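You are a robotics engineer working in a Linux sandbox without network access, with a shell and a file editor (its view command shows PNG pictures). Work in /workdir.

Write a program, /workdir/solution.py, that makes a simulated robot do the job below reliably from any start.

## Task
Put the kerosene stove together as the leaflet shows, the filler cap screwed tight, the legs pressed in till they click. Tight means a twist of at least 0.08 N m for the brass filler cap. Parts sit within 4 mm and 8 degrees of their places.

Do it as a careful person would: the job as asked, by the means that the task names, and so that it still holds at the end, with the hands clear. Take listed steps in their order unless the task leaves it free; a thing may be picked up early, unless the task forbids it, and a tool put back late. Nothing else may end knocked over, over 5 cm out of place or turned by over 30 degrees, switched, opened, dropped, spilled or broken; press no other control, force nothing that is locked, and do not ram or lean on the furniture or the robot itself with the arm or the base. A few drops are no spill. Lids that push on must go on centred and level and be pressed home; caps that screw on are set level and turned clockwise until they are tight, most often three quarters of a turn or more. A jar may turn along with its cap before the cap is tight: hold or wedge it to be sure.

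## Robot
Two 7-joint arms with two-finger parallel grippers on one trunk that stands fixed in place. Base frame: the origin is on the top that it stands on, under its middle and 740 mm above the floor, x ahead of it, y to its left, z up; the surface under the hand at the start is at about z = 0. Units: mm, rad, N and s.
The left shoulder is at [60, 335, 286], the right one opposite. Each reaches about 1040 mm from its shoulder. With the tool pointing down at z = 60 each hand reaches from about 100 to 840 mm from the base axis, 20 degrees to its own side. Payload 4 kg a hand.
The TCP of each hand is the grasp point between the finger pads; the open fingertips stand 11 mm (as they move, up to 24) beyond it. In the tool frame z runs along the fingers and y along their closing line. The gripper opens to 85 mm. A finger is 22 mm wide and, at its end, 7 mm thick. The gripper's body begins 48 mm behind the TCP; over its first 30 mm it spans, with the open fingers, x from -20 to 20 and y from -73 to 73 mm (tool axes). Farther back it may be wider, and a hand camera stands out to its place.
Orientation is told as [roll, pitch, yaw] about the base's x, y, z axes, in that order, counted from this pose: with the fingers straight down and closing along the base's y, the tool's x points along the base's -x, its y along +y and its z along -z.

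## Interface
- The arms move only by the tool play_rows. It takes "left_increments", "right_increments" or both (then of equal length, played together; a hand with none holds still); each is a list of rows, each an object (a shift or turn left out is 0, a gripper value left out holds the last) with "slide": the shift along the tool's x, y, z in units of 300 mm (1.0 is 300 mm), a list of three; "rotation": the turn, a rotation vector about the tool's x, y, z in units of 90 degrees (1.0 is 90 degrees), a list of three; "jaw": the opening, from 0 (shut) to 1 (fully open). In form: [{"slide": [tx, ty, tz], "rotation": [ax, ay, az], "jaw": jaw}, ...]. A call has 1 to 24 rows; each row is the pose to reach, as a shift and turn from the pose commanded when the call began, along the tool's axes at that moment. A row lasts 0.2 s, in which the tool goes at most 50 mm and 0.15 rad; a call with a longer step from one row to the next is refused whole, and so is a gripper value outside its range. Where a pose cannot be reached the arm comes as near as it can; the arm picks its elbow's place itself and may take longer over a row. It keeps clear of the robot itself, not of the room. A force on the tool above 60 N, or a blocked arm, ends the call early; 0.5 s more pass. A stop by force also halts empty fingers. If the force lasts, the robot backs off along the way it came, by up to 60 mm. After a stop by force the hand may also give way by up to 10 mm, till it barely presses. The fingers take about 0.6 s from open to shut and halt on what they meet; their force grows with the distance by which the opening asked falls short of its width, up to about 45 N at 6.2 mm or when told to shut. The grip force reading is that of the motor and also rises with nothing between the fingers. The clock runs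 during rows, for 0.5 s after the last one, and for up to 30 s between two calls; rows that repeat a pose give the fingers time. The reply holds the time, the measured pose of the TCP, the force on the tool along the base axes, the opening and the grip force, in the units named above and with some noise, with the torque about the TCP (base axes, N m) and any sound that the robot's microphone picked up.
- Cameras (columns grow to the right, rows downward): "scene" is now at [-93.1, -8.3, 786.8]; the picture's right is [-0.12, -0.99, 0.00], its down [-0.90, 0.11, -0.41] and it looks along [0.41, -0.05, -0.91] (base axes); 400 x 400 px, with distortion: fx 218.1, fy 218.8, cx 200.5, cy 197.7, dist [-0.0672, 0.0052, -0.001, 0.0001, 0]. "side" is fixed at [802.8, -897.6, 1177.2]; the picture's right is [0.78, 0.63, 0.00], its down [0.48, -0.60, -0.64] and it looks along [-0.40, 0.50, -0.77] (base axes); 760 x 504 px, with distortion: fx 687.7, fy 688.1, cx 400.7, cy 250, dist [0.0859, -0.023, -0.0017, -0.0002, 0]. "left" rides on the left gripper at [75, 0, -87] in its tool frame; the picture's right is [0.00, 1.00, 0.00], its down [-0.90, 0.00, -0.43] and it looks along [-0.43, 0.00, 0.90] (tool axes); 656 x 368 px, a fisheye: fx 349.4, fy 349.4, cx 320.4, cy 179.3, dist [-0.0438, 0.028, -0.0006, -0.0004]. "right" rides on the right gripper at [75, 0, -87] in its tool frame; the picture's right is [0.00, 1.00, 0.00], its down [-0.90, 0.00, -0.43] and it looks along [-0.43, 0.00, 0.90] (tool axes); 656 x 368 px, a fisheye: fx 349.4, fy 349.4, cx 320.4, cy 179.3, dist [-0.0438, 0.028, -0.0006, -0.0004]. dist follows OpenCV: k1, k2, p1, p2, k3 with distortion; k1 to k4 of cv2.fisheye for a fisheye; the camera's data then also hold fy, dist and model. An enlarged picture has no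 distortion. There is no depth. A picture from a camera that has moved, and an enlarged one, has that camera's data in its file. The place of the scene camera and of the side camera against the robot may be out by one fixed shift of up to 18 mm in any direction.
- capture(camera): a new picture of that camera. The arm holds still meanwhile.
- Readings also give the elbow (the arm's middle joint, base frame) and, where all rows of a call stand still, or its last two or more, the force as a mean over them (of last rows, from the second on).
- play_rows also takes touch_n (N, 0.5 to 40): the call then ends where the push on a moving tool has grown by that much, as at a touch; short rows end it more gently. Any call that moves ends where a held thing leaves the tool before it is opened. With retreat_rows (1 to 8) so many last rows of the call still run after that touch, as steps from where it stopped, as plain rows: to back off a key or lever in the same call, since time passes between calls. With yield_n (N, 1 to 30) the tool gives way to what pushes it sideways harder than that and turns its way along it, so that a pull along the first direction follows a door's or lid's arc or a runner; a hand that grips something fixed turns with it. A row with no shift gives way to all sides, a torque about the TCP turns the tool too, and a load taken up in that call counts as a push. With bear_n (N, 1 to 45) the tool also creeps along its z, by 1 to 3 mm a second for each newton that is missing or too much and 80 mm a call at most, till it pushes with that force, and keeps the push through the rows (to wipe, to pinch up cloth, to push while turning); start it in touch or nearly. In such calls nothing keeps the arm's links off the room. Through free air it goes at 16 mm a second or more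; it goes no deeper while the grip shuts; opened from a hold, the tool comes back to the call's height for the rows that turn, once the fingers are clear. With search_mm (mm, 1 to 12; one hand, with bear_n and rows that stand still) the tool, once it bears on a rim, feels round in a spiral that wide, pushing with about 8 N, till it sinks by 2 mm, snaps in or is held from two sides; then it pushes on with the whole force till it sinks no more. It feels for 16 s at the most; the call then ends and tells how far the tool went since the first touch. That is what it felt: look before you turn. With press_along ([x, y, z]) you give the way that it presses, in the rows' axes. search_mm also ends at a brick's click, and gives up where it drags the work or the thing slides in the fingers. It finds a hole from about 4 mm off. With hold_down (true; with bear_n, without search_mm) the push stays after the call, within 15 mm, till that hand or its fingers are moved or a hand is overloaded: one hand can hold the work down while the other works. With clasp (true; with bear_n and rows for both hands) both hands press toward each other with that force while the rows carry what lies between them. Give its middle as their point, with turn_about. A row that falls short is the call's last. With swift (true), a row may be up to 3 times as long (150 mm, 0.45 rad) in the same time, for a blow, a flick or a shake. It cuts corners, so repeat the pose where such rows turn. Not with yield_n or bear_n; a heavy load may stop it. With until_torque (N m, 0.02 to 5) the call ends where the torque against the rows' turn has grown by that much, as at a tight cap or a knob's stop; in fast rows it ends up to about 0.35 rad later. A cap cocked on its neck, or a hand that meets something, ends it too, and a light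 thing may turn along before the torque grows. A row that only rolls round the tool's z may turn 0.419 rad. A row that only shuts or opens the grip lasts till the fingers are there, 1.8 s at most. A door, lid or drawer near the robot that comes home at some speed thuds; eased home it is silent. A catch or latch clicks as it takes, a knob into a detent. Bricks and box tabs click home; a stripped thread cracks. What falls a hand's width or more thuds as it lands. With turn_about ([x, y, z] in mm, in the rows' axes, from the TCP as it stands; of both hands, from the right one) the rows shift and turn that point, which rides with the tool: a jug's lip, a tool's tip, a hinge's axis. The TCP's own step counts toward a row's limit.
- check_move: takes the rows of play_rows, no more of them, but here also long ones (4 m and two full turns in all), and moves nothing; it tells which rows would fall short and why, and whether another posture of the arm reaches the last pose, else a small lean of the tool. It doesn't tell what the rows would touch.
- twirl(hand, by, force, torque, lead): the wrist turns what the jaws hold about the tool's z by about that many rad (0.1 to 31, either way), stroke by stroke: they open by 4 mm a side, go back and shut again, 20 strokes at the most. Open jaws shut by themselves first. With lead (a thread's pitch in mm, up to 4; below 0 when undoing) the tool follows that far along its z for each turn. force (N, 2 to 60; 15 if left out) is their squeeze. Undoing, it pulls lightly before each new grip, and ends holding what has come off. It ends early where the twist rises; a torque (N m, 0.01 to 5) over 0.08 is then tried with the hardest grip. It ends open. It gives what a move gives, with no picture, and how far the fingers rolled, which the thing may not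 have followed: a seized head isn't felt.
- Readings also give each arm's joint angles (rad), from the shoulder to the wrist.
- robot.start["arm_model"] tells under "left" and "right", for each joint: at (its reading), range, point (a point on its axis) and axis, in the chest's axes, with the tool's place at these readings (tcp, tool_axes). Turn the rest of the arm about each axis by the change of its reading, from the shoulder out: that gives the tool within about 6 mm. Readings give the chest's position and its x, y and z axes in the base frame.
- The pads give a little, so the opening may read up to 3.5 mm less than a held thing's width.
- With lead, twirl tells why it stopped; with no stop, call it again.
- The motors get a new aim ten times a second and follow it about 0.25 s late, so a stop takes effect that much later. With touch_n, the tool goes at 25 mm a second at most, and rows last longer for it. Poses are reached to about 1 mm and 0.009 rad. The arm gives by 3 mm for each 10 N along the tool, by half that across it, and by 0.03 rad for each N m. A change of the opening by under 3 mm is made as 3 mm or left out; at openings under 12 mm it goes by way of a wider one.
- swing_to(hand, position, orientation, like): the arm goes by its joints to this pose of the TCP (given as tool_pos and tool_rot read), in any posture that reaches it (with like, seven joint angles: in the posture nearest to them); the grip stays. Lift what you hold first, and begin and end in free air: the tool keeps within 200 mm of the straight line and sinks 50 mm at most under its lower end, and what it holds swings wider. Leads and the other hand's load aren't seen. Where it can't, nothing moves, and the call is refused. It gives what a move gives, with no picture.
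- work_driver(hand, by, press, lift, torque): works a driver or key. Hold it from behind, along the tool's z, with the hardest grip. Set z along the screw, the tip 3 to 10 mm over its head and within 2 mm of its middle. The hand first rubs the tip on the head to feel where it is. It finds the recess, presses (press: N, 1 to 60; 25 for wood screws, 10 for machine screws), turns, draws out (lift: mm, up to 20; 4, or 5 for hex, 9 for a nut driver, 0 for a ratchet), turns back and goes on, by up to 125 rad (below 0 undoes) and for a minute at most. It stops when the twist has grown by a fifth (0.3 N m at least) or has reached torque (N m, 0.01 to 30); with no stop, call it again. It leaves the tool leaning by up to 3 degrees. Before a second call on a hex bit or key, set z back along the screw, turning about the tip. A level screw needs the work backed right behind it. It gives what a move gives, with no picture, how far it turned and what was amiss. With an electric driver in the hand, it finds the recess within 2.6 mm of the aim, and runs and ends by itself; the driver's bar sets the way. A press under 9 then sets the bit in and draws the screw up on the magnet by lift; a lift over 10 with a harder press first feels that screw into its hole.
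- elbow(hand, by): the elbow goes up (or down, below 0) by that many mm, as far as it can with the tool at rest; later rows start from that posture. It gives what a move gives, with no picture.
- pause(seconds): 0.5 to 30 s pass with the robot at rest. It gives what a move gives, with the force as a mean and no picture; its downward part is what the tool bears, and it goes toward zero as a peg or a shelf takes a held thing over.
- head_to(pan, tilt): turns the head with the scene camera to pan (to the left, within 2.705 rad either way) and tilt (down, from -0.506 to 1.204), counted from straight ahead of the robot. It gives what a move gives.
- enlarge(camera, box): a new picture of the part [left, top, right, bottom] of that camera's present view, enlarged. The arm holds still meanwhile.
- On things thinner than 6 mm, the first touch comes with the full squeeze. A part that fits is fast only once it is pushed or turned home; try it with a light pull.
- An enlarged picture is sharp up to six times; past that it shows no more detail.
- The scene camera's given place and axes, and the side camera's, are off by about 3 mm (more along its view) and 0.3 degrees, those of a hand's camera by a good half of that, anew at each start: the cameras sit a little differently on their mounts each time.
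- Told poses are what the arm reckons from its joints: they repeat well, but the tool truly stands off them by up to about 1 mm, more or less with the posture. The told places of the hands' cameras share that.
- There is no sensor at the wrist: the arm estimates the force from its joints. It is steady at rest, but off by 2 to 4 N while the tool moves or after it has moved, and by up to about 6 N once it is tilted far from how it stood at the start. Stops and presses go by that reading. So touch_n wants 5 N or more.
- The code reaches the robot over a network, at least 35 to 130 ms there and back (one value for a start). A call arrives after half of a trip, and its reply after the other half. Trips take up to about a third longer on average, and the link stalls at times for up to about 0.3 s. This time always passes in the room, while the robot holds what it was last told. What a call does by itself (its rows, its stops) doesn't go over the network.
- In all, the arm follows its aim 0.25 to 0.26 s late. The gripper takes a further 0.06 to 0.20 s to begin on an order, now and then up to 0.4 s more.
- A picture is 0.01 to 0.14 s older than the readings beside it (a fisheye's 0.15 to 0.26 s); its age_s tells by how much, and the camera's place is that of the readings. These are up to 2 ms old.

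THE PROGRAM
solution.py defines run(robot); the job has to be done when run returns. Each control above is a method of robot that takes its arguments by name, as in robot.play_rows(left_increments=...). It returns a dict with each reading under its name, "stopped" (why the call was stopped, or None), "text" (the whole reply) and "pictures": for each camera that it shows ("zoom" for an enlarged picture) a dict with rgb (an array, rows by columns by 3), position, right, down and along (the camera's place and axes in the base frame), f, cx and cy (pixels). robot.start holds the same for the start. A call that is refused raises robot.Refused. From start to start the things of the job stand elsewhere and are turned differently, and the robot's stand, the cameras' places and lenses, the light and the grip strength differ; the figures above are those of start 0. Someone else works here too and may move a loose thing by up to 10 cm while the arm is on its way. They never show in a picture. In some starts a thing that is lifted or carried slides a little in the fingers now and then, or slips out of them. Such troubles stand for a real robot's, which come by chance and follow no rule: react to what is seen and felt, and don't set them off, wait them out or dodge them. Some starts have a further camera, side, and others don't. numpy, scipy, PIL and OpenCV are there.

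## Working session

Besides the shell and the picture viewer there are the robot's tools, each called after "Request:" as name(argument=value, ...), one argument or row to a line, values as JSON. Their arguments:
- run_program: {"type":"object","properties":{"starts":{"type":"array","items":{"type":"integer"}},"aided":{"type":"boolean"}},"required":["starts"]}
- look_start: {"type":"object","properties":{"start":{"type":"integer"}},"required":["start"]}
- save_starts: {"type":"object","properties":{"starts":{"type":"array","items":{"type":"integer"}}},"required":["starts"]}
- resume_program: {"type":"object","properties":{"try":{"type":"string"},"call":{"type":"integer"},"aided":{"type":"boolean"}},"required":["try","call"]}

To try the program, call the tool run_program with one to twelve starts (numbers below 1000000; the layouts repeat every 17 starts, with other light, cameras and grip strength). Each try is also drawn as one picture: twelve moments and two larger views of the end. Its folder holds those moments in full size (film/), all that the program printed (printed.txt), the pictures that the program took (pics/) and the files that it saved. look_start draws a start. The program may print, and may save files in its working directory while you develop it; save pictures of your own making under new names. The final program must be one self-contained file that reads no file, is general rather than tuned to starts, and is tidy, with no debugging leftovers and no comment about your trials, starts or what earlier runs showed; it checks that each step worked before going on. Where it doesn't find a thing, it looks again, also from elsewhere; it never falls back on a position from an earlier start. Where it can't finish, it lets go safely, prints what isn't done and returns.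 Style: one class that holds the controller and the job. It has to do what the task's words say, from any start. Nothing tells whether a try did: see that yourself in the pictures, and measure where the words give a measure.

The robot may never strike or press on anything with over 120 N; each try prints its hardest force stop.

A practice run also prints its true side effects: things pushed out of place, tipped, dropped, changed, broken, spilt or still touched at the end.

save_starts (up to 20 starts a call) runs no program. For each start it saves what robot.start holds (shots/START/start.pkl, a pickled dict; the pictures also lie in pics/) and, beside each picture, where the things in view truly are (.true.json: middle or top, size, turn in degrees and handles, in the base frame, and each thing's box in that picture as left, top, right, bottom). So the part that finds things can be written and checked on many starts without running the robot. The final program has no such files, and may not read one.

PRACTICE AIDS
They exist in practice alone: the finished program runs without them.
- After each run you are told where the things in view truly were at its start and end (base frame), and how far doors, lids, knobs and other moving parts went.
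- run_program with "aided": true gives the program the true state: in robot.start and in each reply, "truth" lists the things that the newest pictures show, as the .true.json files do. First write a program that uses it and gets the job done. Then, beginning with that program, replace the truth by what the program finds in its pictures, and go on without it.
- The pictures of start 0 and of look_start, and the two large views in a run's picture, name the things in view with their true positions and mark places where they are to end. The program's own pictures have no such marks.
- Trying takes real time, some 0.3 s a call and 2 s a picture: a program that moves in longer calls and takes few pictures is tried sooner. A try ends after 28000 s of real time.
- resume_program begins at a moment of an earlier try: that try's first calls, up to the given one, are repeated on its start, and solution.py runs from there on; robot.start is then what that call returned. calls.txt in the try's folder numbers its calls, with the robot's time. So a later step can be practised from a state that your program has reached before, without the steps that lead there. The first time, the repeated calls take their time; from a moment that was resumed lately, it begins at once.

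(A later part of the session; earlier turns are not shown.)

```bash
cd /workdir/dev; cat src/f_parts.py | tail -n +331; cat src/c_arm.py
```

```text
    def set_down(self, hand, pose):
        """Put the held part down at a pose."""
        part = self.held[hand]
        if np.linalg.norm((part.pose - pose)[:2, 3]) > 5:
            self.travel(hand, shifted(pose, 60 * Z) @ inverse(part.in_hand))
            if self.see_in_hand(hand, self.view(hand, self.around(part, 15))) and not is_at(part, shifted(pose, 60 * Z), 4.0):
                pose = self.as_held(hand, [pose])
                self.travel(hand, shifted(pose, 60 * Z) @ inverse(part.in_hand))
            self.hover(hand, shifted(pose, 50 * Z), 0.7)
        if self.sink(hand, pose, (7, 8)) > 5:
            self.feel(hand)
            if self.sink(hand, pose, (7,)) > 5:
                raise RuntimeError(f"the {part.kind} does not go down where it should")
        self.release(hand)
        part.pose = pose

    def lay_aside(self, hand, pose):
        """Put the held part down at a pose on the bare table."""
        part = self.held[hand]
        self.set_down(hand, pose)
        part.strayed, part.block, part.relaid = False, None, part.relaid + 1

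    def let_go(self, hand):
        """Lower the held part till something bears it, and leave it there."""
        part = self.held[hand]
        for _ in range(6):
            if self.push(hand, -72 * Z, 3.0, 7) > 3:
                break
        self.release(hand)
        self.lose(part)

    def put_back(self, hand):
        """Empty a hand: where the part came from if that is near or a hole, else at a clear place, else right there."""
        part = self.held[hand]
        if part.block or np.linalg.norm((part.pose - part.origin)[:3, 3]) < 12:
            self.attempt(self.set_down, hand, part.origin)
        for lay in self.lays(part):
            if self.held[hand] and self.attempt(lambda: self.lay_aside(hand, self.as_held(hand, *lay))) and part.doubts:
                self.lose(part)
        if self.held[hand]:
            self.let_go(hand)

    def recover(self):
        """Put back what the hands hold, and take them clear of what they were at."""
        for hand in HANDS:
            if self.held[hand]:
                self.attempt(self.put_back, hand)
            if self.tool(hand)[2, 3] < 300:
                self.attempt(self.set_jaw, hand, self.opening(hand) + 5)
                self.attempt(self.push, hand, 60 * self.way_out[hand], 10.0, 15)
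            self.way_out[hand] = Z

    # ------------------------------------------------------------ the steps

    def bases(self, step):
        return [thing for thing in self.of_kind(step.base) if thing.fitted]

    def seat(self, step):
        bases = self.bases(step)
        return (bases[0] if len(bases) == 1 else self.tank).pose @ step.place

    def sits(self, view, part, seat):
        """Whether a view shows a part on a seat.  If so, its place is noted."""
        stove = self.stove(part)
        register(view, stove, [*self.standing(part, *stove), Record(model=part.model, pose=seat)])
        seen = Record(model=part.model, pose=seat)
        support = fit([view], seen, self.standing(part), freedom_of([2 * X, 2 * Y, 2 * Z], [0.03 * X, 0.03 * Y]))
        like_its_hole = part.kind == "wick" and angle_between(view.pose[:3, 3] - crown(seen), Z) < 15 * DEG
        if support < 0.4 or like_its_hole or not is_at(seen, seat):
            return False
        part.pose = shifted(seat, (middle(seen) - carried(seat, part.model.centre)) * (1, 1, 0))
        return True

    def level(self, hand, ring):
        """Tap the ring down over a leg where it has tipped up and stuck.  Gives the hand that is then above it."""
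        legs = self.of_kind("leg")
        for _ in range(3):
            seen = Record(model=ring.model, pose=ring.pose)
            fit([self.view(hand, self.around(ring, 10))], seen, self.standing(ring),
                freedom_of([3 * X, 3 * Y, 3 * Z], [0.05 * X, 0.05 * Y, 0.01 * Z]))
            heights = carried(seen.pose @ inverse(ring.pose), [crown(leg) for leg in legs])[:, 2]
            if np.ptp(heights) < 3.2:
                break
            hand, pose = self.handiest(legs[heights.argmax()], TAPPING_GRIP)
            self.take_turn(hand, pose)
            self.set_jaw(hand, TAPPING_GRIP.width + TAPPING_GRIP.spare)
            self.travel(hand, shifted(pose @ TAPPING_GRIP.tool, 45 * Z))
            self.reach(hand, shifted(pose @ TAPPING_GRIP.tool, 15 * Z), 0.7)
            self.push(hand, -20 * Z, 1.5, 10)
            self.line(hand, shifted(self.tool(hand), 70 * Z))
        return hand

    def confirm(self, hand, part, seat):
        """See that a part sits on a seat: with the hand that put it there, or else from another side."""
        part.pose = seat
        if part.kind in ("ring", "rest"):
            hand = self.level(hand, *self.of_kind("ring"))
        points, outward = self.around(part, 30), np.arctan2(*(middle(part) - middle(self.tank))[1::-1])
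        sides = [polar(0.6, outward + angle, 1) for angle in (-1, 1)]
        if not (self.sits(self.view(hand, points), part, seat)
                or self.sits(self.look_from(sides, crown(part), 130, points), part, seat)):
            self.lose(part)
            raise RuntimeError(f"the {part.kind} does not sit in its place")

    def install(self, step):
        """Put a part on the seat of a step.  Gives the part, or None if it was only laid down handier."""
        seat = self.seat(step)
        for part in self.of_kind(step.kind):
            if part.strayed and is_at(part, seat, 3.5):
                part.pose = seat
                return part
        part, plan, aside = self.choose(step, seat)
        self.take_turn(plan.hand, plan.take.tool, plan.put.tool)
        self.pick(plan.hand, part, plan.grip, plan.take)
        if aside:
            self.lay_aside(plan.hand, plan.put.pose)
            return None
        self.insert(plan.hand, self.bases(step), plan.put.pose, step.depth - (plan.put.pose - seat)[2, 3])
        self.release(plan.hand)
        self.confirm(plan.hand, part, self.seat(step))
        return part

    def take_hold(self, part, grip, hand, pose):
        """Shut the fingers of a hand on a part that is on the stove."""
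        part.pose = pose
        self.take_turn(hand, pose @ grip.tool)
        self.straddle(hand, part, grip)
        self.grasp(hand, part, grip)

    def handiest(self, leg, grip):
        """The hand, and the turn of a leg that is on the stove, with which a grip on it is had best."""
        holds = [(self.hold(hand, leg, [leg.pose], grip, self.joints(hand)), hand) for hand in HANDS]
        holds = [(hold.cost, hand, hold.pose) for hold, hand in holds if hold]
        if not holds:
            raise RuntimeError("the leg cannot be reached")
        return min(holds)[1:]

    def press(self, leg):
        """Press a leg home, with the fingertips bearing on the shoulder under its pin."""
        hand, pose = self.handiest(leg, PRESSING_GRIP)
        self.take_hold(leg, PRESSING_GRIP, hand, pose)
        for force in (20, 32, 45):
            if not self.snapped:
                self.bear(hand, force)
        if not self.snapped:
            self.line(hand, shifted(self.tool(hand), -10 * Z), 0.5)
        self.bear(hand, 2)
        self.set_jaw(hand, PRESSING_GRIP.width + PRESSING_GRIP.spare)
        self.line(hand, shifted(self.tool(hand), 30 * Z), 10.0)
        if not self.snapped:
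            raise RuntimeError("the leg has not clicked")

    def wrench(self, cap):
        """The hand and the pose of the cap from which half a turn can be made, starting clear of the tray."""
        choices = []
        for hand, arm in self.arms.items():
            for yaw in np.array([0, 180, -30, 150, 30, 210]) * DEG:
                pose = frame(cap.pose[:3, 3], self.tank.pose[:3, :3] @ turn(Z, yaw))
                joints, cost = self.posture(hand, pose @ TURNING_GRIP.tool, self.joints(hand))
                if joints is not None and joints[6] * (arm.axes[6] @ arm.tool[:, 2]) < -0.75:
                    choices.append((cost + 3 * abs(np.sin(yaw)), hand, yaw, pose))
        if not choices:
            raise RuntimeError("the cap cannot be reached")
        return min(choices)[1::2]

    def tighten(self, cap, seat):
        """Screw the cap down by half turns, till the wrist feels it tight."""
        grip = TURNING_GRIP
        hand, pose = self.wrench(cap)
        self.take_hold(cap, grip, hand, pose)
        start = self.tool(hand)
        for stroke in range(8):
            if stroke >= 4:
                self.act("twirl", hand=hand, by=0.5, force=40, torque=0.1, lead=3.0)
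                if "torque" in (self.now["stopped"] or ""):
                    break
                self.grasp(hand, cap, grip)
            self.roll(hand, np.pi + 0.08, 0.3, 3.0)
            self.set_jaw(hand, grip.width + grip.spare)
            height = self.tool(hand)[2, 3]
            self.line(hand, shifted(self.tool(hand), 32 * Z))
            self.roll(hand, -np.pi, 0.4)
            self.reach(hand, shifted(start, Z * (height + 32 - start[2, 3])), 0.7)
            self.push(hand, Z * (max(height, start[2, 3] - 6) - self.tool(hand)[2, 3]), 4.0, 9)
            self.grasp(hand, cap, grip)
        else:
            raise RuntimeError("the cap does not get tight")
        self.line(hand, shifted(self.tool(hand), 70 * Z), 15.0)
        cap.pose = shifted(seat, -6 * Z)
        self.shift_stove(self.view(hand, self.around(self.tank, 0)), [self.tank], 6)
        self.confirm(hand, cap, self.tank.pose @ frame(NECK - 12 * Z))

    def work(self, step):
        """Do what is left of a step."""
        for sought in list(self.lost):
            if {step.kind, step.base, "tank"} & {member.kind for member in sought.members}:
                self.retrieve(sought)
        for hand in sorted(set(HANDS) - self.calibrated):
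            self.calibrate(hand)
        if not step.part:
            step.part = self.install(step)
            if not step.part:
                return
            step.part.fitted, step.part.strayed, step.part.doubts, step.part.block = True, False, 0, None
        if step.kind == "cap":
            self.tighten(step.part, self.seat(step))
        if step.kind == "leg" and not self.snapped:
            self.press(step.part)
        step.done, self.snapped = True, False

    def inspect(self):
        """Look at the finished stove from two sides for parts that have been pushed off their seats."""
        open_to_view = [step for step in self.steps if step.kind in ("spreader", "wide tube", "ring", "rest")]
        points = np.vstack([self.around(step.part, 10) for step in open_to_view])
        target = np.append(middle(self.tank)[:2], points[:, 2].max())
        for angle in (0.5, 0.5 + np.pi, 2.0):
            view = self.look_from([polar(0.5, angle, 1)], target, 170, points)
            open_to_view = [step for step in open_to_view if not self.sits(view, step.part, step.part.pose)]
            if not open_to_view:
                return
        for step in open_to_view[::-1]:
            self.lose(step.part)

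    def assemble(self):
        """Do the steps in their order, each again where it went wrong."""
        while left := [step for step in self.steps if not step.done]:
            step = left[0]
            step.tries += 1
            if step.tries > 12:
                raise RuntimeError(f"giving up on the {step.kind}")
            if not self.attempt(self.work, step):
                self.recover()
            elif all(step.done for step in self.steps):
                self.attempt(self.inspect)

    def run(self):
        self.attempt(self.survey) and self.attempt(self.assemble)
        self.recover()
        for hand in HANDS:
            self.attempt(self.take_turn, hand)
        left = [step.kind for step in self.steps if not step.done]
        print("Not done: " + ", ".join(left) if left else "The stove is together.")


def run(robot):
    StoveBuilder(robot).run()


# ---------------------------------------------------------------- arm kinematics

def arm_geometry(model, chest):
    """An arm's joints with all its readings at zero."""
    points, axes = np.array(model["point"] + [model["tcp"]]), np.array(model["axis"])
    tool = np.array(model["tool_axes"]).T
    for joint in reversed(range(7)):
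        back = turn(axes[joint], -model["at"][joint])
        points[joint + 1:] = (points[joint + 1:] - points[joint]) @ back.T + points[joint]
        axes[joint + 1:], tool = axes[joint + 1:] @ back.T, back @ tool
    return Record(points=points + chest, axes=axes.round(), tool=tool.round(), limits=np.array(model["range"]))


def forward(arm, joints):
    """For each set of joint angles, the places of the joints and the pose of the tool."""
    joints = np.atleast_2d(joints)
    rotation, places = np.eye(3), [np.tile(arm.points[0], (len(joints), 1))]
    for joint in range(7):
        rotation = rotation @ turn(arm.axes[joint], joints[:, joint])
        places.append(places[-1] + rotation @ (arm.points[joint + 1] - arm.points[joint]))
    return np.stack(places, 1), frame(places[-1], rotation @ arm.tool)


def postures(arm, tool):
    """Joint angles that reach a tool pose, and for each set how awkward it is."""
    upper, fore, wrist = np.diff(arm.points[[1, 3, 5, 7], 2])
    aim = tool[:3, 3] - wrist * tool[:3, 2] - arm.points[1]
    if not 240 < np.linalg.norm(aim) < upper + fore - 6:
        return np.zeros((0, 7)), np.zeros(0)
    swivel, flip, fold = (grid.ravel() for grid in np.meshgrid(np.arange(-60, 61, 15) * DEG, (1, -1), (1, -1)))
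    aim = np.tile(aim, (len(swivel), 1))
    for _ in range(3):
        span = np.linalg.norm(aim, axis=1, keepdims=True)
        line, span = aim / span, np.clip(span, upper - fore + 1, upper + fore - 0.01)
        up = Z - line * line[:, 2:]
        up /= np.linalg.norm(up, axis=1, keepdims=True)
        out = np.cos(swivel)[:, None] * up + np.sin(swivel)[:, None] * np.cross(line, up)
        along = (upper ** 2 - fore ** 2 + span ** 2) / (2 * span)
        elbow = along * line + np.sqrt(upper ** 2 - along ** 2) * out
        q1, q2 = np.arctan2(flip * elbow[:, 1], flip * elbow[:, 0]), flip * np.arccos(np.clip(elbow[:, 2] / upper, -1, 1))
        shoulder = turn(Z, q1) @ turn(Y, q2)
        forearm = np.einsum("nji,nj->ni", shoulder, line * span - elbow) / fore
        q3, q4 = np.arctan2(forearm[:, 1], forearm[:, 0]), np.arccos(np.clip(forearm[:, 2], -1, 1))
        rest = np.swapaxes(shoulder @ turn(Z, q3) @ turn(Y, q4), 1, 2) @ tool[:3, :3] @ arm.tool.T
        q5, q6 = np.arctan2(fold * rest[:, 1, 2], fold * rest[:, 0, 2]), fold * np.arccos(np.clip(rest[:, 2, 2], -1, 1))
        q7 = np.arctan2(fold * rest[:, 2, 1], -fold * rest[:, 2, 0])
        joints = np.stack([q1, q2, q3, q4, q5, q6, q7], 1) * arm.axes.sum(1)
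        miss = tool[:3, 3] - forward(arm, joints)[1][:, :3, 3]
        aim = aim + miss
    room = np.minimum(joints - arm.limits[:, 0], arm.limits[:, 1] - joints).min(1)
    awkward = 2 * swivel ** 2 + 3 * np.maximum(0.4 - room, 0) + 0.4 * (np.abs(q3) + np.abs(q5)) + (fold < 0)
    good = (np.linalg.norm(miss, axis=1) < 2) & (room > 0.06)
    return joints[good], awkward[good]


def arm_balls(places):
    """The centres and radii of balls that cover an arm, from the places of its joints."""
    links = [(places[:, 0] * (1, 1, 0), places[:, 1], 6), (places[:, 1], places[:, 3], 8),
             (places[:, 3], places[:, 5], 7), (places[:, 5], places[:, 6], 4)]
    centres = np.concatenate([np.linspace(a, b, count, axis=1) for a, b, count in links], 1)
    return centres, np.repeat([52.0, 58.0, 52.0, 46.0], [count for _, _, count in links])


def arm_things(arm, joints):
    """An arm's links as things that stand in the way."""
    places = forward(arm, joints)[0][0]
    ends = [places[0] * (1, 1, 0), *places[[1, 3, 5, 6]]]
    return [Record(kind="arm", model=model, pose=frame(a, Rotation.align_vectors([b - a], [Z])[0].as_matrix()))
            for model, a, b in zip(LINKS, ends, ends[1:])]


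def tool_pose(position, yaw, lean=0.0):
    """The tool pointing down with its camera looking toward yaw, its fingers leaning that way."""
    return frame(position, turn(Z, yaw) @ turn(Y, -lean) @ DOWN)
```

```bash
cd /workdir/dev; cat src/e_class.py
```

```text
# ---------------------------------------------------------------- the job

class StoveBuilder:
    """Drives both arms to put the stove together."""

    def __init__(self, robot):
        self.robot, self.now = robot, robot.start
        self.arms = {hand: arm_geometry(self.now["arm_model"][hand], self.now["chest position"]) for hand in HANDS}
        self.pillars = {hand: arm_things(arm, np.zeros(7))[:2] for hand, arm in self.arms.items()}
        self.lenses = {hand: self.now["pictures"][hand] for hand in HANDS}
        self.mounts = {hand: inverse(self.tool(hand)) @ camera_pose(self.lenses[hand]) for hand in HANDS}
        self.corrections = {hand: np.eye(4) for hand in HANDS}
        self.calibrated = set()
        self.table = table_outline(self.now["pictures"]["scene"])
        self.bounds = elbow_room(self.table)
        self.tank, self.things, self.lost = new_thing("tank"), [], []
        self.held, self.way_out = dict.fromkeys(HANDS), dict.fromkeys(HANDS, Z)
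        self.steps = [Record(kind=kind, base=base, place=place, depth=depth, part=None, done=False, tries=0)
                      for kind, base, place, depth in STEPS]
        self.goals, self.shunned, self.phantoms = [], [], []
        self.trail = {hand: [] for hand in HANDS}
        self.moved, self.snapped = True, False

    # ------------------------------------------------------------ readings and moves

    def act(self, control, **arguments):
        """Call a control that moves something, keep its readings, and see that no load has slipped out."""
        self.now = getattr(self.robot, control)(**arguments)
        self.moved = control != "pause"
        self.snapped |= "snap" in self.now["text"]
        for hand, part in self.held.items():
            if part:
                part.pose = self.tool(hand) @ part.in_hand
                if self.opening(hand) < 0.4 * part.grip.width:
                    self.held[hand] = None
                    self.lose(part)
                    raise RuntimeError(f"the {part.kind} slipped out of the {hand} hand")
        return self.now

    def attempt(self, step, *arguments):
        """Whether a step works.  If not, the pose last gone to is shunned from then on."""
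        try:
            step(*arguments)
        except (RuntimeError, self.robot.Refused) as trouble:
            print(trouble)
            self.shunned += self.goals[-1:]
            return False
        return True

    def dislike(self, hand, tool):
        """A cost for tool poses near or under those at which something went wrong, and more if turned alike."""
        return sum(1 + 2 * (np.abs(pose - tool)[:3, :3].max() < 0.4) for side, pose in self.shunned
                   if side == hand and np.linalg.norm((pose - tool)[:2, 3]) < 30)

    def tool(self, hand):
        rotation = Rotation.from_euler("xyz", self.now[hand + "_tool_rot"]).as_matrix() @ DOWN
        return frame(self.now[hand + "_tool_pos"], rotation)

    def joints(self, hand):
        return np.array(self.now[hand + "_joint angles"])

    def opening(self, hand):
        return self.now[hand + "_gripper_width"]

    def rows(self, hand, goal, step):
        """Rows that take the tool straight to a pose, with steps of at most that many mm."""
        move = inverse(self.tool(hand)) @ goal
        rotation = Rotation.from_matrix(move[:3, :3]).as_rotvec()
        count = int(min(24, max(np.linalg.norm(move[:3, 3]) / step, np.linalg.norm(rotation) / 0.12) + 1))
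        return [{"slide": (move[:3, 3] * part / 300).tolist(), "rotation": (rotation * part / (np.pi / 2)).tolist()}
                for part in np.arange(1, count + 1) / count]

    def line(self, hand, goal, step=30.0, **options):
        """Move straight to a pose.  Gives why the move was stopped, or None."""
        return self.act("play_rows", **{hand + "_increments": self.rows(hand, goal, step)}, **options)["stopped"]

    def reach(self, hand, goal, tolerance=2.0, point=(0, 0, 0)):
        """Move straight to a pose through free air, and correct till a point of the tool frame is there."""
        for _ in range(4):
            tool = self.tool(hand)
            miss = carried(goal, point) - carried(tool, point)
            askew = Rotation.from_matrix(goal[:3, :3] @ tool[:3, :3].T).magnitude() > 0.013
            if not askew and np.linalg.norm(miss * (1, 1, 0.4)) < tolerance:
                return
            wary = {"touch_n": 14} if self.held[hand] and miss[2] < 5 else {}
            stopped = self.line(hand, goal if askew else shifted(tool, miss * (1 if np.abs(miss).max() > 1.2 else 0.7)), **wary)
            if stopped:
                raise RuntimeError(f"the {hand} hand was stopped: {stopped}")
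        if np.linalg.norm(self.tool(hand)[:3, 3] - goal[:3, 3]) > 4:
            raise RuntimeError(f"the {hand} hand fell short")

    def push(self, hand, shift, step, touch):
        """Go straight by a shift until the force has grown by touch.  Gives how many mm were left."""
        goal = shifted(self.tool(hand), shift)
        self.line(hand, goal, step, touch_n=touch)
        return (goal - self.tool(hand))[:3, 3] @ unit(shift)

    def roll(self, hand, angle, step, lead=0.0):
        """Turn the tool about its z, following a thread of that lead."""
        angles = np.linspace(0, angle, int(abs(angle) / step) + 2)[1:]
        rows = [{"slide": [0, 0, lead * a / (2 * np.pi) / 300], "rotation": [0, 0, a / (np.pi / 2)]} for a in angles.tolist()]
        if self.act("play_rows", **{hand + "_increments": rows})["stopped"]:
            raise RuntimeError(f"the {hand} hand was stopped: {self.now['stopped']}")

    def set_jaw(self, hand, opening):
        self.act("play_rows", **{hand + "_increments": [{"jaw": float(np.clip(opening / 85, 0, 1))}] * 2})

    # ------------------------------------------------------------ paths

    def body(self, hand):
        """An arm's links and its gripper as things."""
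        gripper = Record(kind="hand", model=hand_model(round(self.opening(hand))), pose=self.tool(hand))
        return arm_things(self.arms[hand], self.joints(hand)) + [gripper]

    def standing(self, *but):
        """The things that are in no hand, but for those named."""
        return [thing for thing in self.things if not any(thing is other for other in (*but, *self.held.values()))]

    def of_kind(self, kind):
        return [thing for thing in self.things if thing.kind == kind]

    def stove(self, *but):
        """The tank and the parts that are on it, but for those named."""
        return [self.tank] + [thing for thing in self.standing(self.tank, *but) if thing.fitted]

    def floor(self):
        """The height above which the hands miss the things whose places are not known."""
        return max((sought.model.high[2] + 20 for sought in self.lost), default=0.0)

    def from_walls(self, places):
        """For each set of places of an arm's joints, how far the arm stays inside its bounds."""
        return -(outside(self.bounds, places[:, 3:]) + (58, 52, 52, 100, 75)).max(1)

    def room(self, hand, joints, other_arm, floor=0.0):
        """The least distances from an arm with its load, over the postures: to the things, and to the robot or the walls."""
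        places, tools = forward(self.arms[hand], joints)
        points = hand_model(round(self.opening(hand))).skin[::5]
        if self.held[hand]:
            points = np.vstack([points, carried(self.held[hand].in_hand, self.held[hand].model.skin[::5])])
        points, things, robot = carried(tools, points), self.standing(), [MAST, *other_arm]
        balls, radii = arm_balls(places)
        return np.array([
            min(gap(points, things), gap(balls[:, 6:], things, radii[6:]), points[..., 2].min() - floor),
            min(gap(points, [self.pillars[hand][0], *robot], 8.0), gap(balls[:, 6:], robot, radii[6:] + 8),
                self.from_walls(places).min())])

    def posture(self, hand, tool, near):
        """The handiest joint angles for a tool pose when coming from others, and their cost."""
        joints, cost = postures(self.arms[hand], tool)
        if len(joints):
            cost = cost + np.abs(joints - near) @ (0.2, 0.2, 0.2, 0.2, 0.2, 0.2, 0.1)
            cost[self.from_walls(forward(self.arms[hand], joints)[0]) < 15] = np.inf
        return (joints[cost.argmin()], cost.min()) if np.isfinite(cost).any() else (None, np.inf)

    def sweep(self, first, last):
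        """The postures that a swing goes through."""
        return np.linspace(first, last, int(np.abs(last - first) @ (25, 25, 15, 20, 12, 12, 6)) + 2)

    def route(self, hand, here, goal, other_arm):
        """A free way from a posture to a tool pose: how far to rise first, and the postures to swing through."""
        start, at_start = forward(self.arms[hand], here)[1][0], self.room(hand, here, other_arm)
        shoulder = self.arms[hand].points[1]
        middle = (start[:3, 3] + goal[:3, 3]) / 2 - shoulder
        detours = [None] + [tool_pose(shoulder + polar(400, np.arctan2(middle[1], middle[0]) * share, 90), yaw)
                            for share in (1, 0) for yaw in (np.pi, np.pi / 2, -np.pi / 2)]
        for detour in detours + self.trail[hand][-2:]:
            close = []
            for height in np.arange(min(start[2, 3], goal[2, 3]), 420, 30):
                rise, above = max(0, height - start[2, 3]), shifted(goal, Z * max(0, height - goal[2, 3]))
                stops = [here if rise < 1 else self.posture(hand, shifted(start, rise * Z), here)[0]]
                for pose in (detour, above, goal):
                    if pose is not None and stops[-1] is not None:
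                        stops.append(self.posture(hand, pose, stops[-1])[0])
                if stops[-1] is None or np.abs(stops[-1] - stops[-2])[[3, 5, 6]].max() > 1.2:
                    continue
                up, *swings, down = (self.sweep(a, b) for a, b in zip([here, *stops], stops))
                at_goal = np.maximum(self.room(hand, stops[-1], other_arm), (-np.inf, 4))
                at_ends = self.room(hand, np.vstack([up, down]), other_arm)
                if any(at_ends < np.minimum(np.minimum(at_start, at_goal) - 1, 4)):
                    break
                free = self.room(hand, np.vstack(swings), other_arm, self.floor())
                if free[0] > 1 and all(free > np.minimum(at_ends - 1.5, 14)):
                    close.append((free[0], rise, swings))
                    if free[0] > 14:
                        break
            if close:
                return max(close, key=lambda way: way[0])[1:]
        return None

    def can_get(self, hand, here, goal):
        """Whether there is a way from a posture to a tool pose once the other arm has moved aside."""
        return self.route(hand, here, goal, self.pillars[OTHER[hand]]) is not None

    def travel(self, hand, goal):
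        """Bring the tool to a pose by a free way, moving the other arm aside if need be."""
        self.goals.append((hand, goal))
        route = self.route(hand, self.joints(hand), goal, self.body(OTHER[hand]))
        if route is None:
            self.park(OTHER[hand], goal)
            route = self.route(hand, self.joints(hand), goal, self.body(OTHER[hand]))
        if route is None:
            raise RuntimeError(f"the {hand} hand has no free way")
        self.follow(hand, route, goal)

    def swing(self, hand, first, last):
        """Go from one posture to another by the joints or, where the robot will not, in short straight moves."""
        tools = forward(self.arms[hand], np.linspace(first, last, int(np.abs(last - first).max() / 0.2) + 2))[1]
        angles = Rotation.from_matrix(tools[-1, :3, :3] @ DOWN).as_euler("xyz")
        try:
            self.act("swing_to", hand=hand, position=tools[-1, :3, 3].tolist(), orientation=angles.tolist(), like=last.tolist())
        except self.robot.Refused:
            for tool in tools[1:]:
                self.reach(hand, tool, 5.0)
        else:
            if self.now["stopped"]:
                raise RuntimeError(f"the {hand} hand was stopped: {self.now['stopped']}")

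    def follow(self, hand, route, goal):
        rise, paths = route
        self.trail[hand].append(self.tool(hand))
        self.reach(hand, shifted(self.tool(hand), rise * Z), 5.0)
        for path in paths:
            stops = np.linspace(path[0], path[-1], int(np.abs(path[-1] - path[0])[:6].max() / 1.1) + 2)
            for first, last in zip(stops, stops[1:]):
                self.swing(hand, first, last)
        self.reach(hand, goal, 3.0)

    def park(self, hand, *busy):
        """Take an arm up and away from the stove and from the poses that the other one needs."""
        other_arm, shoulder, choices = self.body(OTHER[hand]), self.arms[hand].points[1], []
        avoided = np.array([pose[:3, 3] for pose in busy] + [thing.pose[:3, 3] for thing in self.of_kind("tank")])
        for bearing in np.arange(-30, 106, 15) * DEG * np.sign(shoulder[1]):
            for radius in (260, 340):
                place = shoulder + polar(radius, bearing, 105)
                apart = np.linalg.norm((avoided - place)[:, :2], axis=1).min(initial=420)
                for yaw in np.arange(0, 360, 45) * DEG:
                    tool = tool_pose(place, yaw)
                    joints, cost = self.posture(hand, tool, self.joints(hand))
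                    if joints is not None and self.room(hand, joints, other_arm).min() > 15:
                        choices.append((cost - apart / 60, len(choices), tool))
        for _, _, tool in sorted(choices)[:15]:
            route = self.route(hand, self.joints(hand), tool, other_arm)
            if route:
                return self.follow(hand, route, tool)
        raise RuntimeError(f"the {hand} arm cannot get out of the way")

    def take_turn(self, hand, *busy):
        """See that the other arm leaves this one room at the stove and at the poses."""
        other = OTHER[hand]
        tool = self.tool(other)
        places = [pose[:3, 3] for pose in busy] + [thing.pose[:3, 3] for thing in self.of_kind("tank")]
        if tool[2, 3] < 330 or any(np.linalg.norm((place - tool[:3, 3])[:2]) < 300 for place in places):
            self.park(other, *busy)

    # ------------------------------------------------------------ looking

    def eye(self, hand, tool):
        return tool @ self.mounts[hand] @ self.corrections[hand]

    def view(self, hand, points=None):
        """A picture of a hand's camera: all of it, or enlarged around some points."""
        if self.moved:
            self.act("pause", seconds=0.5)
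        if points is None:
            picture, scale = self.robot.capture(camera=hand)["pictures"][hand], 1.0
        else:
            picture = self.robot.enlarge(camera=hand, box=self.window(hand, points))["pictures"]["zoom"]
            scale = min(1.0, np.linalg.norm(points.mean(0) - picture["position"]) / picture["f"] / FINEST)
        robot = [MAST, *self.body(OTHER[hand]), *[self.body(hand)[k] for k in (0, 1, 4)]]
        return Record(rgb=cv2.resize(picture["rgb"], None, fx=scale, fy=scale, interpolation=cv2.INTER_AREA),
                      pose=camera_pose(picture) @ self.corrections[hand], f=picture["f"] * scale,
                      centre=(picture["cx"] * scale - 0.5, picture["cy"] * scale - 0.5), robot=robot, cache={},
                      fisheye=picture["dist"] if picture.get("model") == "fisheye" else None)

    def window(self, hand, points):
        """The box of a hand camera's picture that holds the points."""
        lens = self.lenses[hand]
        whole = Record(pose=self.eye(hand, self.tool(hand)), f=lens["f"], centre=(lens["cx"], lens["cy"]), fisheye=lens["dist"])
        pixels, size = project(whole, points), np.array(lens["rgb"].shape[1::-1])
        low, high = np.clip(pixels.min(0), 0, size), np.clip(pixels.max(0), 0, size)
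        half = np.minimum(max((high - low).max() / 2 + 6, 50), size / 2)
        middle = np.clip((low + high) / 2, half, size - half)
        return [int(value) for value in (*(middle - half), *(middle + half))]

    def around(self, thing, margin):
        """Points that span a thing and a margin around it."""
        return np.vstack([surface(thing)[::3] + margin * way for way in (X, -X, Y, -Y)])

    def vantage(self, target, spot, hands=HANDS, sides=()):
        """The hand and tool pose that best bring a target, in plain sight, to a spot of the tool frame.

        It is seen from above, or from one of the directions given as sides.
        """
        choices = []
        for hand in hands:
            for lean in np.array([0, -20, 20, -40, 40]) * DEG:
                for yaw in np.arange(0, 360, 30) * DEG:
                    tool = tool_pose(target, yaw, lean) @ frame(-np.array(spot))
                    joints, cost = self.posture(hand, tool, self.joints(hand))
                    if joints is not None:
                        sight = self.eye(hand, tool)[:3, 3] - target
                        cost += min((8 * angle_between(sight, side) for side in sides), default=2 * angle_between(sight, Z))
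                        cost += np.linalg.norm(target - self.arms[hand].points[1]) / 150 + self.dislike(hand, tool)
                        choices.append((cost, len(choices), hand, tool, joints))
        probes = target + np.array([(0, 0, 0), (12, 0, 0), (-12, 0, 0), (0, 12, 0), (0, -12, 0)])
        blockers = [MAST, *self.standing(), *(pillar[0] for pillar in self.pillars.values())]
        for _, _, hand, tool, joints in sorted(choices):
            if self.room(hand, joints, self.pillars[OTHER[hand]], self.floor()).min() > 20 \
                    and hidden(probes, self.eye(hand, tool)[:3, 3], blockers).mean() < 0.5 \
                    and self.can_get(hand, self.joints(hand), tool):
                return hand, tool
        return None, None

    def go_to_see(self, target, spot, hands=HANDS, sides=()):
        """Take a camera to a vantage on a target.  Gives its hand."""
        for _ in range(3):
            hand, tool = self.vantage(target, spot, hands, sides)
            if hand and self.attempt(self.take_turn, hand, tool, frame(target)) and self.attempt(self.travel, hand, tool):
                return hand
        raise RuntimeError("a place cannot be looked at")

    def look_from(self, sides, target, distance, points):
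        """An enlarged picture of some points, taken that far from a target and from one of the sides."""
        return self.view(self.go_to_see(target, (0, 0, distance), sides=sides), points)

    # ------------------------------------------------------------ finding things

    def overlook(self, near=None):
        """Pictures of the table from high up and from a place outward, each of what the earlier ones show least."""
        spots = grid(self.table, 50) + 15 * Z
        interest = np.ones(len(spots))
        if near is not None:
            interest = 0.02 + np.exp(-((spots - near)[:, :2] ** 2).sum(1) / 120 ** 2)
        closeness = np.exp(-((spots[:, None] - spots) ** 2).sum(2) / (200 if near is None else 90) ** 2)
        for _ in range(22):
            best = (closeness @ interest).argmax()
            interest = interest * (1 - 0.6 * closeness[best])
            hand, tool = self.vantage(spots[best], (-90, 0, 345))
            if hand and self.attempt(self.travel, hand, tool):
                view = self.view(hand)
                interest = interest * (1 - 0.9 * clarity(view, spots, self.things))
                yield view

    def find(self, sought, views, more):
        """Whether some pictures of the table, or else more, show a lost group, and a closer look bears that out."""
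        batch = list(views)
        while True:
            guesses = [guess for view in batch for guess in search(sought, [view], self.things, self.table)
                       if guess.merit > SURE / 2 and guess.shown > 0.6]
            fresh = (guess for guess in sorted(guesses, key=lambda guess: -guess.merit)
                     if all(np.linalg.norm(middle(guess) - middle(tried)) > 20 for tried in sought.tried))
            for guess in islice(fresh, min(len(batch) + 1, 3)):
                sought.tried.append(guess)
                if self.attempt(self.examine, sought, guess):
                    return True
            batch = list(islice(more, 1))
            if not batch:
                return False
            views += batch

    def admit(self, found, pose):
        """Note a lost group as being at a pose."""
        self.things += found.members
        self.lost = [sought for sought in self.lost if sought is not found]
        for member, place in zip(found.members, found.places):
            member.pose = pose @ place
            if member.kind in REVERSIBLE and member.pose[2, 2] < -0.1:
                member.pose = upended(member)

    def close_sight(self, sought, guess, across):
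        """The best sight of a lost group near a guess, in a picture from above that leans either way along a line."""
        centre, size, lean = middle(guess), sought.model.size, 0.8 * np.append(across, 0)
        away = max(140 + size / 3, self.floor() + 60 - crown(guess)[2])
        view = self.look_from([Z + lean, Z - lean], crown(guess), away, self.around(guess, 20 + size / 8))
        poses = [twisted(guess.pose, np.array([0, 0, 0, 0, 0, yaw]), centre) for yaw in np.arange(0, 360, 60) * DEG]
        sights = [seen for seen in search(sought, [view], self.things, square(centre, 0.8 * size + 15), poses)
                  if seen.shown > 0.7 and np.linalg.norm(middle(seen) - centre) < 10 + size / 3
                  and outside(self.table, middle(seen)) < -10]
        for seen in sights:
            seen.merit += max(seen.support - 0.6, 0) * (seen.merit > SURE / 3)
            seen.evidence = evidence([view], seen, self.things)
        least = 0.7 * max([SURE] + [seen.merit for seen in sights])
        sights = [seen for seen in sights if seen.merit > least]
        if not sights:
            raise RuntimeError(f"no {sought.kind} is where one seemed to be")
        return max(sights, key=lambda seen: (seen.merit > SURE, seen.evidence))

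    def examine(self, sought, guess):
        """Note a lost group if a close look at its broad side, and in doubt one from its end, bears out a guess."""
        spreads, axes = np.linalg.eigh(np.cov(surface(guess)[:, :2].T))
        seen = self.close_sight(sought, guess, axes[:, 0] * (spreads[1] > 1.6 * spreads[0]))
        if seen.merit < SURE * (1.5 if sought.model.size < 60 else 1.0):
            again = self.close_sight(sought, seen, axes[:, 1])
            if seen.merit + again.merit < 2 * SURE or np.linalg.norm(middle(again) - middle(seen)) > 8:
                raise RuntimeError(f"what seemed to be the {sought.kind} is not")
            seen = max(seen, again, key=lambda sight: sight.support)
        self.admit(sought, seen.pose)

    def hunt(self, sought, near):
        """Look from all round for a part that may lie on or against others near a place, and note the likeliest sight."""
        if np.linalg.norm((near - middle(self.tank))[:2]) < 125:
            near = (near + 2 * middle(self.tank)) / 3
        if any(np.linalg.norm((near - seen.hunted_at)[:2]) < 15 for seen in sought.sights):
            return
        radius = 115 + sought.model.size / 4
        around = [thing for thing in self.things if thing.kind != "leaflet"
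                  and np.linalg.norm((middle(thing) - near)[:2]) < radius + 30]
        target = np.append(near[:2], max([crown(thing)[2] for thing in around], default=20))
        points = np.array([near * (1, 1, 0) + polar(radius, angle, z) for angle in range(7) for z in (0, target[2] + 20)])
        views = [self.look_from([polar(0.7, angle, 1)], target, 200, points) for angle in np.array([45, 135, 225, 315]) * DEG]
        for view in views if around else ():
            register(view, around, self.standing(*around))
        guesses = [sought.pose, sought.members[0].origin]
        seen = search_anywhere(sought.model, views, self.things, self.table, near, radius, guesses)
        seen.merit *= 0.7 ** sum(np.linalg.norm(middle(seen) - place) < 12 for place in self.phantoms)
        seen.hunted_at = near
        sought.sights.append(seen)

    def miss(self, sought):
        """Note that a group of things has to be looked for."""
        self.things = [thing for thing in self.things if not any(thing is member for member in sought.members)]
        self.lost.append(sought)

    def lose(self, part):
        """Note that a part has to be looked for by itself, and so have those that it bore."""
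        self.miss(group([part]))
        if not part.strayed:
            part.missed_at = middle(part)
        part.fitted, part.strayed, part.block, part.relaid = False, False, None, 0
        for step in self.steps:
            if step.part is part:
                step.part, step.done = None, False
            elif step.part and step.base == part.kind:
                self.lose(step.part)

    def doubt(self, thing, trouble="is not where it was"):
        """Give up on a thing's place: first together with all that it stands on, the next time by itself."""
        if thing.strayed:
            self.phantoms.append(middle(thing))
        if thing is self.tank or (thing.fitted and not thing.doubts):
            self.miss(group(self.stove()))
        elif thing.block and not thing.doubts:
            self.miss(group([thing.block] + [pin for pin in self.things if pin.block is thing.block]))
        else:
            self.lose(thing)
        thing.doubts += 1
        raise RuntimeError(f"the {thing.kind} {trouble}")

    def pared(self, sought):
        """What is left of a lost group once the parts that are in doubt are looked for by themselves."""
        self.admit(sought, sought.pose)
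        for member in sought.members[1:]:
            if member.doubts and (member.fitted or member.block):
                self.lose(member)
        self.miss(group([sought.members[0]] + [member for member in sought.members[1:] if member.fitted or member.block]))
        return self.lost[-1]

    def retrieve(self, sought):
        """Find a lost group again: near its last place, then all over the table, and a part also among other things."""
        pictures, part, can_fall = self.overlook(middle(sought)), sought.members[0], sought.kind in STANCES
        sought.stances, sought.tried, sought.sights = STANCES.get(sought.kind, sought.stances), [], []

        def unsure(merit):
            return all(seen.merit < merit for seen in sought.sights)

        if self.find(sought, [], islice(pictures, 2)):
            return
        if any(member.doubts for member in sought.members[1:]):
            return self.retrieve(self.pared(sought))
        if can_fall:
            self.attempt(self.hunt, sought, middle(sought))
        if (unsure(2 * SURE) or part.doubts > 1) and self.find(sought, [], pictures):
            return
        likely = [self.tank, *sorted(sought.tried, key=lambda guess: -guess.merit)[:2]]
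        for place in [part.missed_at, *map(middle, likely)]:
            if can_fall and unsure(2 * SURE):
                self.attempt(self.hunt, sought, place)
        if unsure(SURE):
            raise RuntimeError(f"the {sought.kind} cannot be found")
        self.admit(sought, max(sought.sights, key=lambda seen: seen.merit).pose)
        part.strayed = True

    def survey(self):
        """Look over the table and find what is on it: large things first, as bits of them resemble the small ones."""
        for hand in HANDS:
            self.set_jaw(hand, 85)
            self.line(hand, shifted(self.tool(hand), Z * max(0, 370 - self.tool(hand)[2, 3])))
        singles = ("ring", "wide tube", "narrow tube", "spreader", "cap", "rest", "rest", "rest")
        self.lost = [group([new_thing("leaflet")]), stand("leg"), group([self.tank]), stand("wick"),
                     *(group([new_thing(kind)]) for kind in singles)]
        leaflet, views, pictures = self.lost[0], [], self.overlook()
        for view in pictures:
            views.append(view)
            sights = search(leaflet, views, [], self.table) if len(views) >= 8 else []
            if sights and sights[0].merit > SURE * 8 / len(views) and sights[0].shown > 0.8:
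                break
        else:
            raise RuntimeError("the leaflet cannot be found")
        self.admit(leaflet, sights[0].pose)
        for sought in list(self.lost):
            if self.find(sought, views, pictures) and sought.kind == "tank":
                all(self.attempt(self.calibrate, hand) for hand in HANDS)

    def calibrate(self, hand):
        """Find how a camera truly sits on its hand, by turning it above the tank."""
        tank, sights = self.tank, []
        self.go_to_see(crown(tank), (0, 0, 190), [hand])
        wrist, others = self.joints(hand), self.standing(tank)
        for last in sorted((-2.0, 0.0, 2.0), key=lambda angle: -angle * np.sign(wrist[6])):
            joints = np.append(wrist[:6], last + 0.5 * np.sign(wrist[6]))
            self.travel(hand, forward(self.arms[hand], joints)[1][0])
            view = self.view(hand, carried(tank.pose, [polar(98, angle, 60) for angle in np.arange(0, 6.3, 0.4)]))
            seen = Record(model=tank.model, pose=tank.pose)
            if fit([view], seen, others, freedom_of([7 * X, 7 * Y, 4 * Z], [2 * DEG * Z])) > 0.3:
                sights.append((view, seen))
        if len(sights) < 3:
            self.doubt(tank)
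        tank.pose, change = hand_eye(sights, others, shifted(sights[-1][1].pose, -Z * sights[-1][1].pose[2, 3]))
        self.corrections[hand] = self.corrections[hand] @ change
        self.calibrated.add(hand)
```

```bash
cd /workdir/dev; cat off.py; grep -n "CHECKPOINT\|SAY" /workdir/runs/031_start23/log.txt | tail -40; cat x12.py | head -40
```

```text
"""offline: load a checkpoint with the readings of the last view"""
import sys,pickle,glob,time,re
sys.path.insert(0,'/workdir/dev')
from stove import *
import stove
np.set_printoptions(precision=2,suppress=True,linewidth=200)
class Un(pickle.Unpickler):
    def persistent_load(s,k): return MODELS[k]
def upgrade(b):
    if not hasattr(b,'trail'):
        b.trail={h:[] for h in HANDS}; b.phantoms=[]
        for t in b.things+[m for s in b.lost for m in s.members]: t.missed_at=middle(t)
def load(run,call):
    d=sorted(glob.glob('/workdir/runs/%s*'%run))[0]
    b=StoveBuilder.__new__(StoveBuilder); vars(b).update(Un(open(d+'/ck%04d.pkl'%call,'rb')).load())
    b.dir=d; b.pillars={h:arm_things(a,np.zeros(7))[:2] for h,a in b.arms.items()}; b.bounds=elbow_room(b.table)
    vars(b).pop("floor",0)
    for t in b.things+[m for s in b.lost for m in s.members]: t.relaid=getattr(t,"relaid",0); t.doubts=getattr(t,"doubts",0); t.origin=getattr(t,"origin",t.pose)
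    upgrade(b)
    if not hasattr(b,'now'): b.now=pickle.load(open(d+'/v%03d.pkl'%b.n,'rb'))['now']
    return b
def view(b,n):
    v=Record(**pickle.load(open(b.dir+'/v%03d.pkl'%n,'rb'))); v.rgb=cv2.imdecode(v.png,1); v.cache={}
    old=b.now; b.now=v.now; v.robot=[MAST,*b.body(HANDS[v.hand=='left']),*[b.body(v.hand)[k] for k in (0,1,4)]]; b.now=old
    return v
def overlay(v,thing,others=(),scale=2,col=(255,255,0),img=None):
    if img is None: img=cv2.resize(np.clip((v.rgb/255.)**0.6*255,0,255).astype(np.uint8)[...,::-1],None,fx=scale,fy=scale,interpolation=cv2.INTER_CUBIC)
    pts,_=visible_outline(v,thing,list(others),4)
    for u in project(v,carried(thing.pose,pts)): cv2.circle(img,(int(round((u[0]+.5)*scale-.5)),int(round((u[1]+.5)*scale-.5))),1,col,-1)
    return img
def truth(v,name,near):
    return min((t for t in v.now['truth'] if name in t['name']),key=lambda t:np.linalg.norm(np.array(t['centre'])-near))
142:CHECKPOINT 98 step 0 cap try 1 clock 264.8
234:CHECKPOINT 181 step 1 wick try 1 clock 409.1
270:CHECKPOINT 211 step 2 wick try 1 clock 455.9
299:CHECKPOINT 234 step 3 wick try 1 clock 489.1
330:CHECKPOINT 259 step 4 wick try 1 clock 527.0
363:CHECKPOINT 286 step 5 wick try 1 clock 569.1
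395:CHECKPOINT 312 step 6 wick try 1 clock 609.3
430:CHECKPOINT 341 step 7 narrow tube try 1 clock 653.0
463:CHECKPOINT 368 step 8 spreader try 1 clock 696.8
490:CHECKPOINT 391 step 8 spreader try 2 clock 742.9
524:CHECKPOINT 419 step 9 wide tube try 1 clock 786.2
540:SAY the wide tube slipped out of the left hand
543:CHECKPOINT 435 step 9 wide tube try 2 clock 815.6
573:SAY the wide tube cannot be reached
576:CHECKPOINT 462 step 9 wide tube try 3 clock 889.9
592:SAY the wide tube cannot be reached
595:CHECKPOINT 470 step 9 wide tube try 4 clock 912.1
611:SAY the wide tube cannot be reached
614:CHECKPOINT 478 step 9 wide tube try 5 clock 934.0
630:SAY the wide tube cannot be reached
633:CHECKPOINT 486 step 9 wide tube try 6 clock 956.2
649:SAY the wide tube cannot be reached
652:CHECKPOINT 494 step 9 wide tube try 7 clock 977.7
668:SAY the wide tube cannot be reached
671:CHECKPOINT 502 step 9 wide tube try 8 clock 1001.6
687:SAY the wide tube cannot be reached
690:CHECKPOINT 510 step 9 wide tube try 9 clock 1036.8
706:SAY the wide tube cannot be reached
709:CHECKPOINT 518 step 9 wide tube try 10 clock 1061.1
725:SAY the wide tube cannot be reached
728:CHECKPOINT 526 step 9 wide tube try 11 clock 1084.9
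744:SAY the wide tube cannot be reached
747:CHECKPOINT 534 step 9 wide tube try 12 clock 1116.1
763:SAY the wide tube cannot be reached
766:SAY giving up on the wide tube
768:SAY Not done: wide tube, leg, leg, leg, ring, rest, rest, rest
from off import *
b=load('028_start20',219)
def rel(v):
    logs=np.log(cv2.GaussianBlur(v.rgb,(0,0),0.6).astype(np.float32)+4); table=table_pixels(v.rgb)
    return (logs-np.median(logs[table],axis=0)) if table.mean()>0.02 else None
for d in sorted(glob.glob('/workdir/runs/02[5-8]_*')):
    b.dir=d; acc={'wick':[],'tray':[],'leg':[],'leaf':[],'top':[]}
    for n in range(20,70):
        try: v=view(b,n)
        except Exception: continue
        r=rel(v)
        if r is None or v.fisheye is not None: continue
        known=[new_thing(k,p) for k,p in v.things]; eye=v.pose[:3,3]
        for t in known:
            if t.kind in('wick','leg') and middle(t)[2]<(40 if t.kind=='wick' else 80):
                c=carried(t.pose,np.linspace((0,0,27),(0,0,55),8)); w=eye-c; w-=np.outer(w@t.pose[:3,2],t.pose[:3,2]); pts=c+w/np.linalg.norm(w,axis=1,keepdims=True)*(4.5 if t.kind=='wick' else 7); key=t.kind
                sets=[(key,pts)]
            elif t.kind=='tank':
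                sets=[('tray',carried(t.pose,[polar(r_,a,87.5) for r_ in (5,12,50.3) for a in range(6)])),('top',carried(t.pose,[polar(r_,a+.5,50.5) for r_ in (65,92) for a in range(6)]))]
            else: continue
            for key,pts in sets:
                px=project(v,pts); ok=within(v,px); ok[ok]=~hidden(pts[ok],eye,known+v.robot)
                acc[key]+=[r[int(y),int(x)] for x,y in px[ok]]
    s=d[-11:]
    for k,a in acc.items():
        if len(a)>10:
            a=np.array(a); s+=' | %s g-b %s r-g %s g %s'%(k,np.percentile(a[:,1]-a[:,2],[10,50,90]).round(2),np.percentile(a[:,0]-a[:,1],[10,90]).round(2),np.percentile(a[:,1],[10,90]).round(1)) if k in('wick','tray') else ''
    print(s,flush=True)
```

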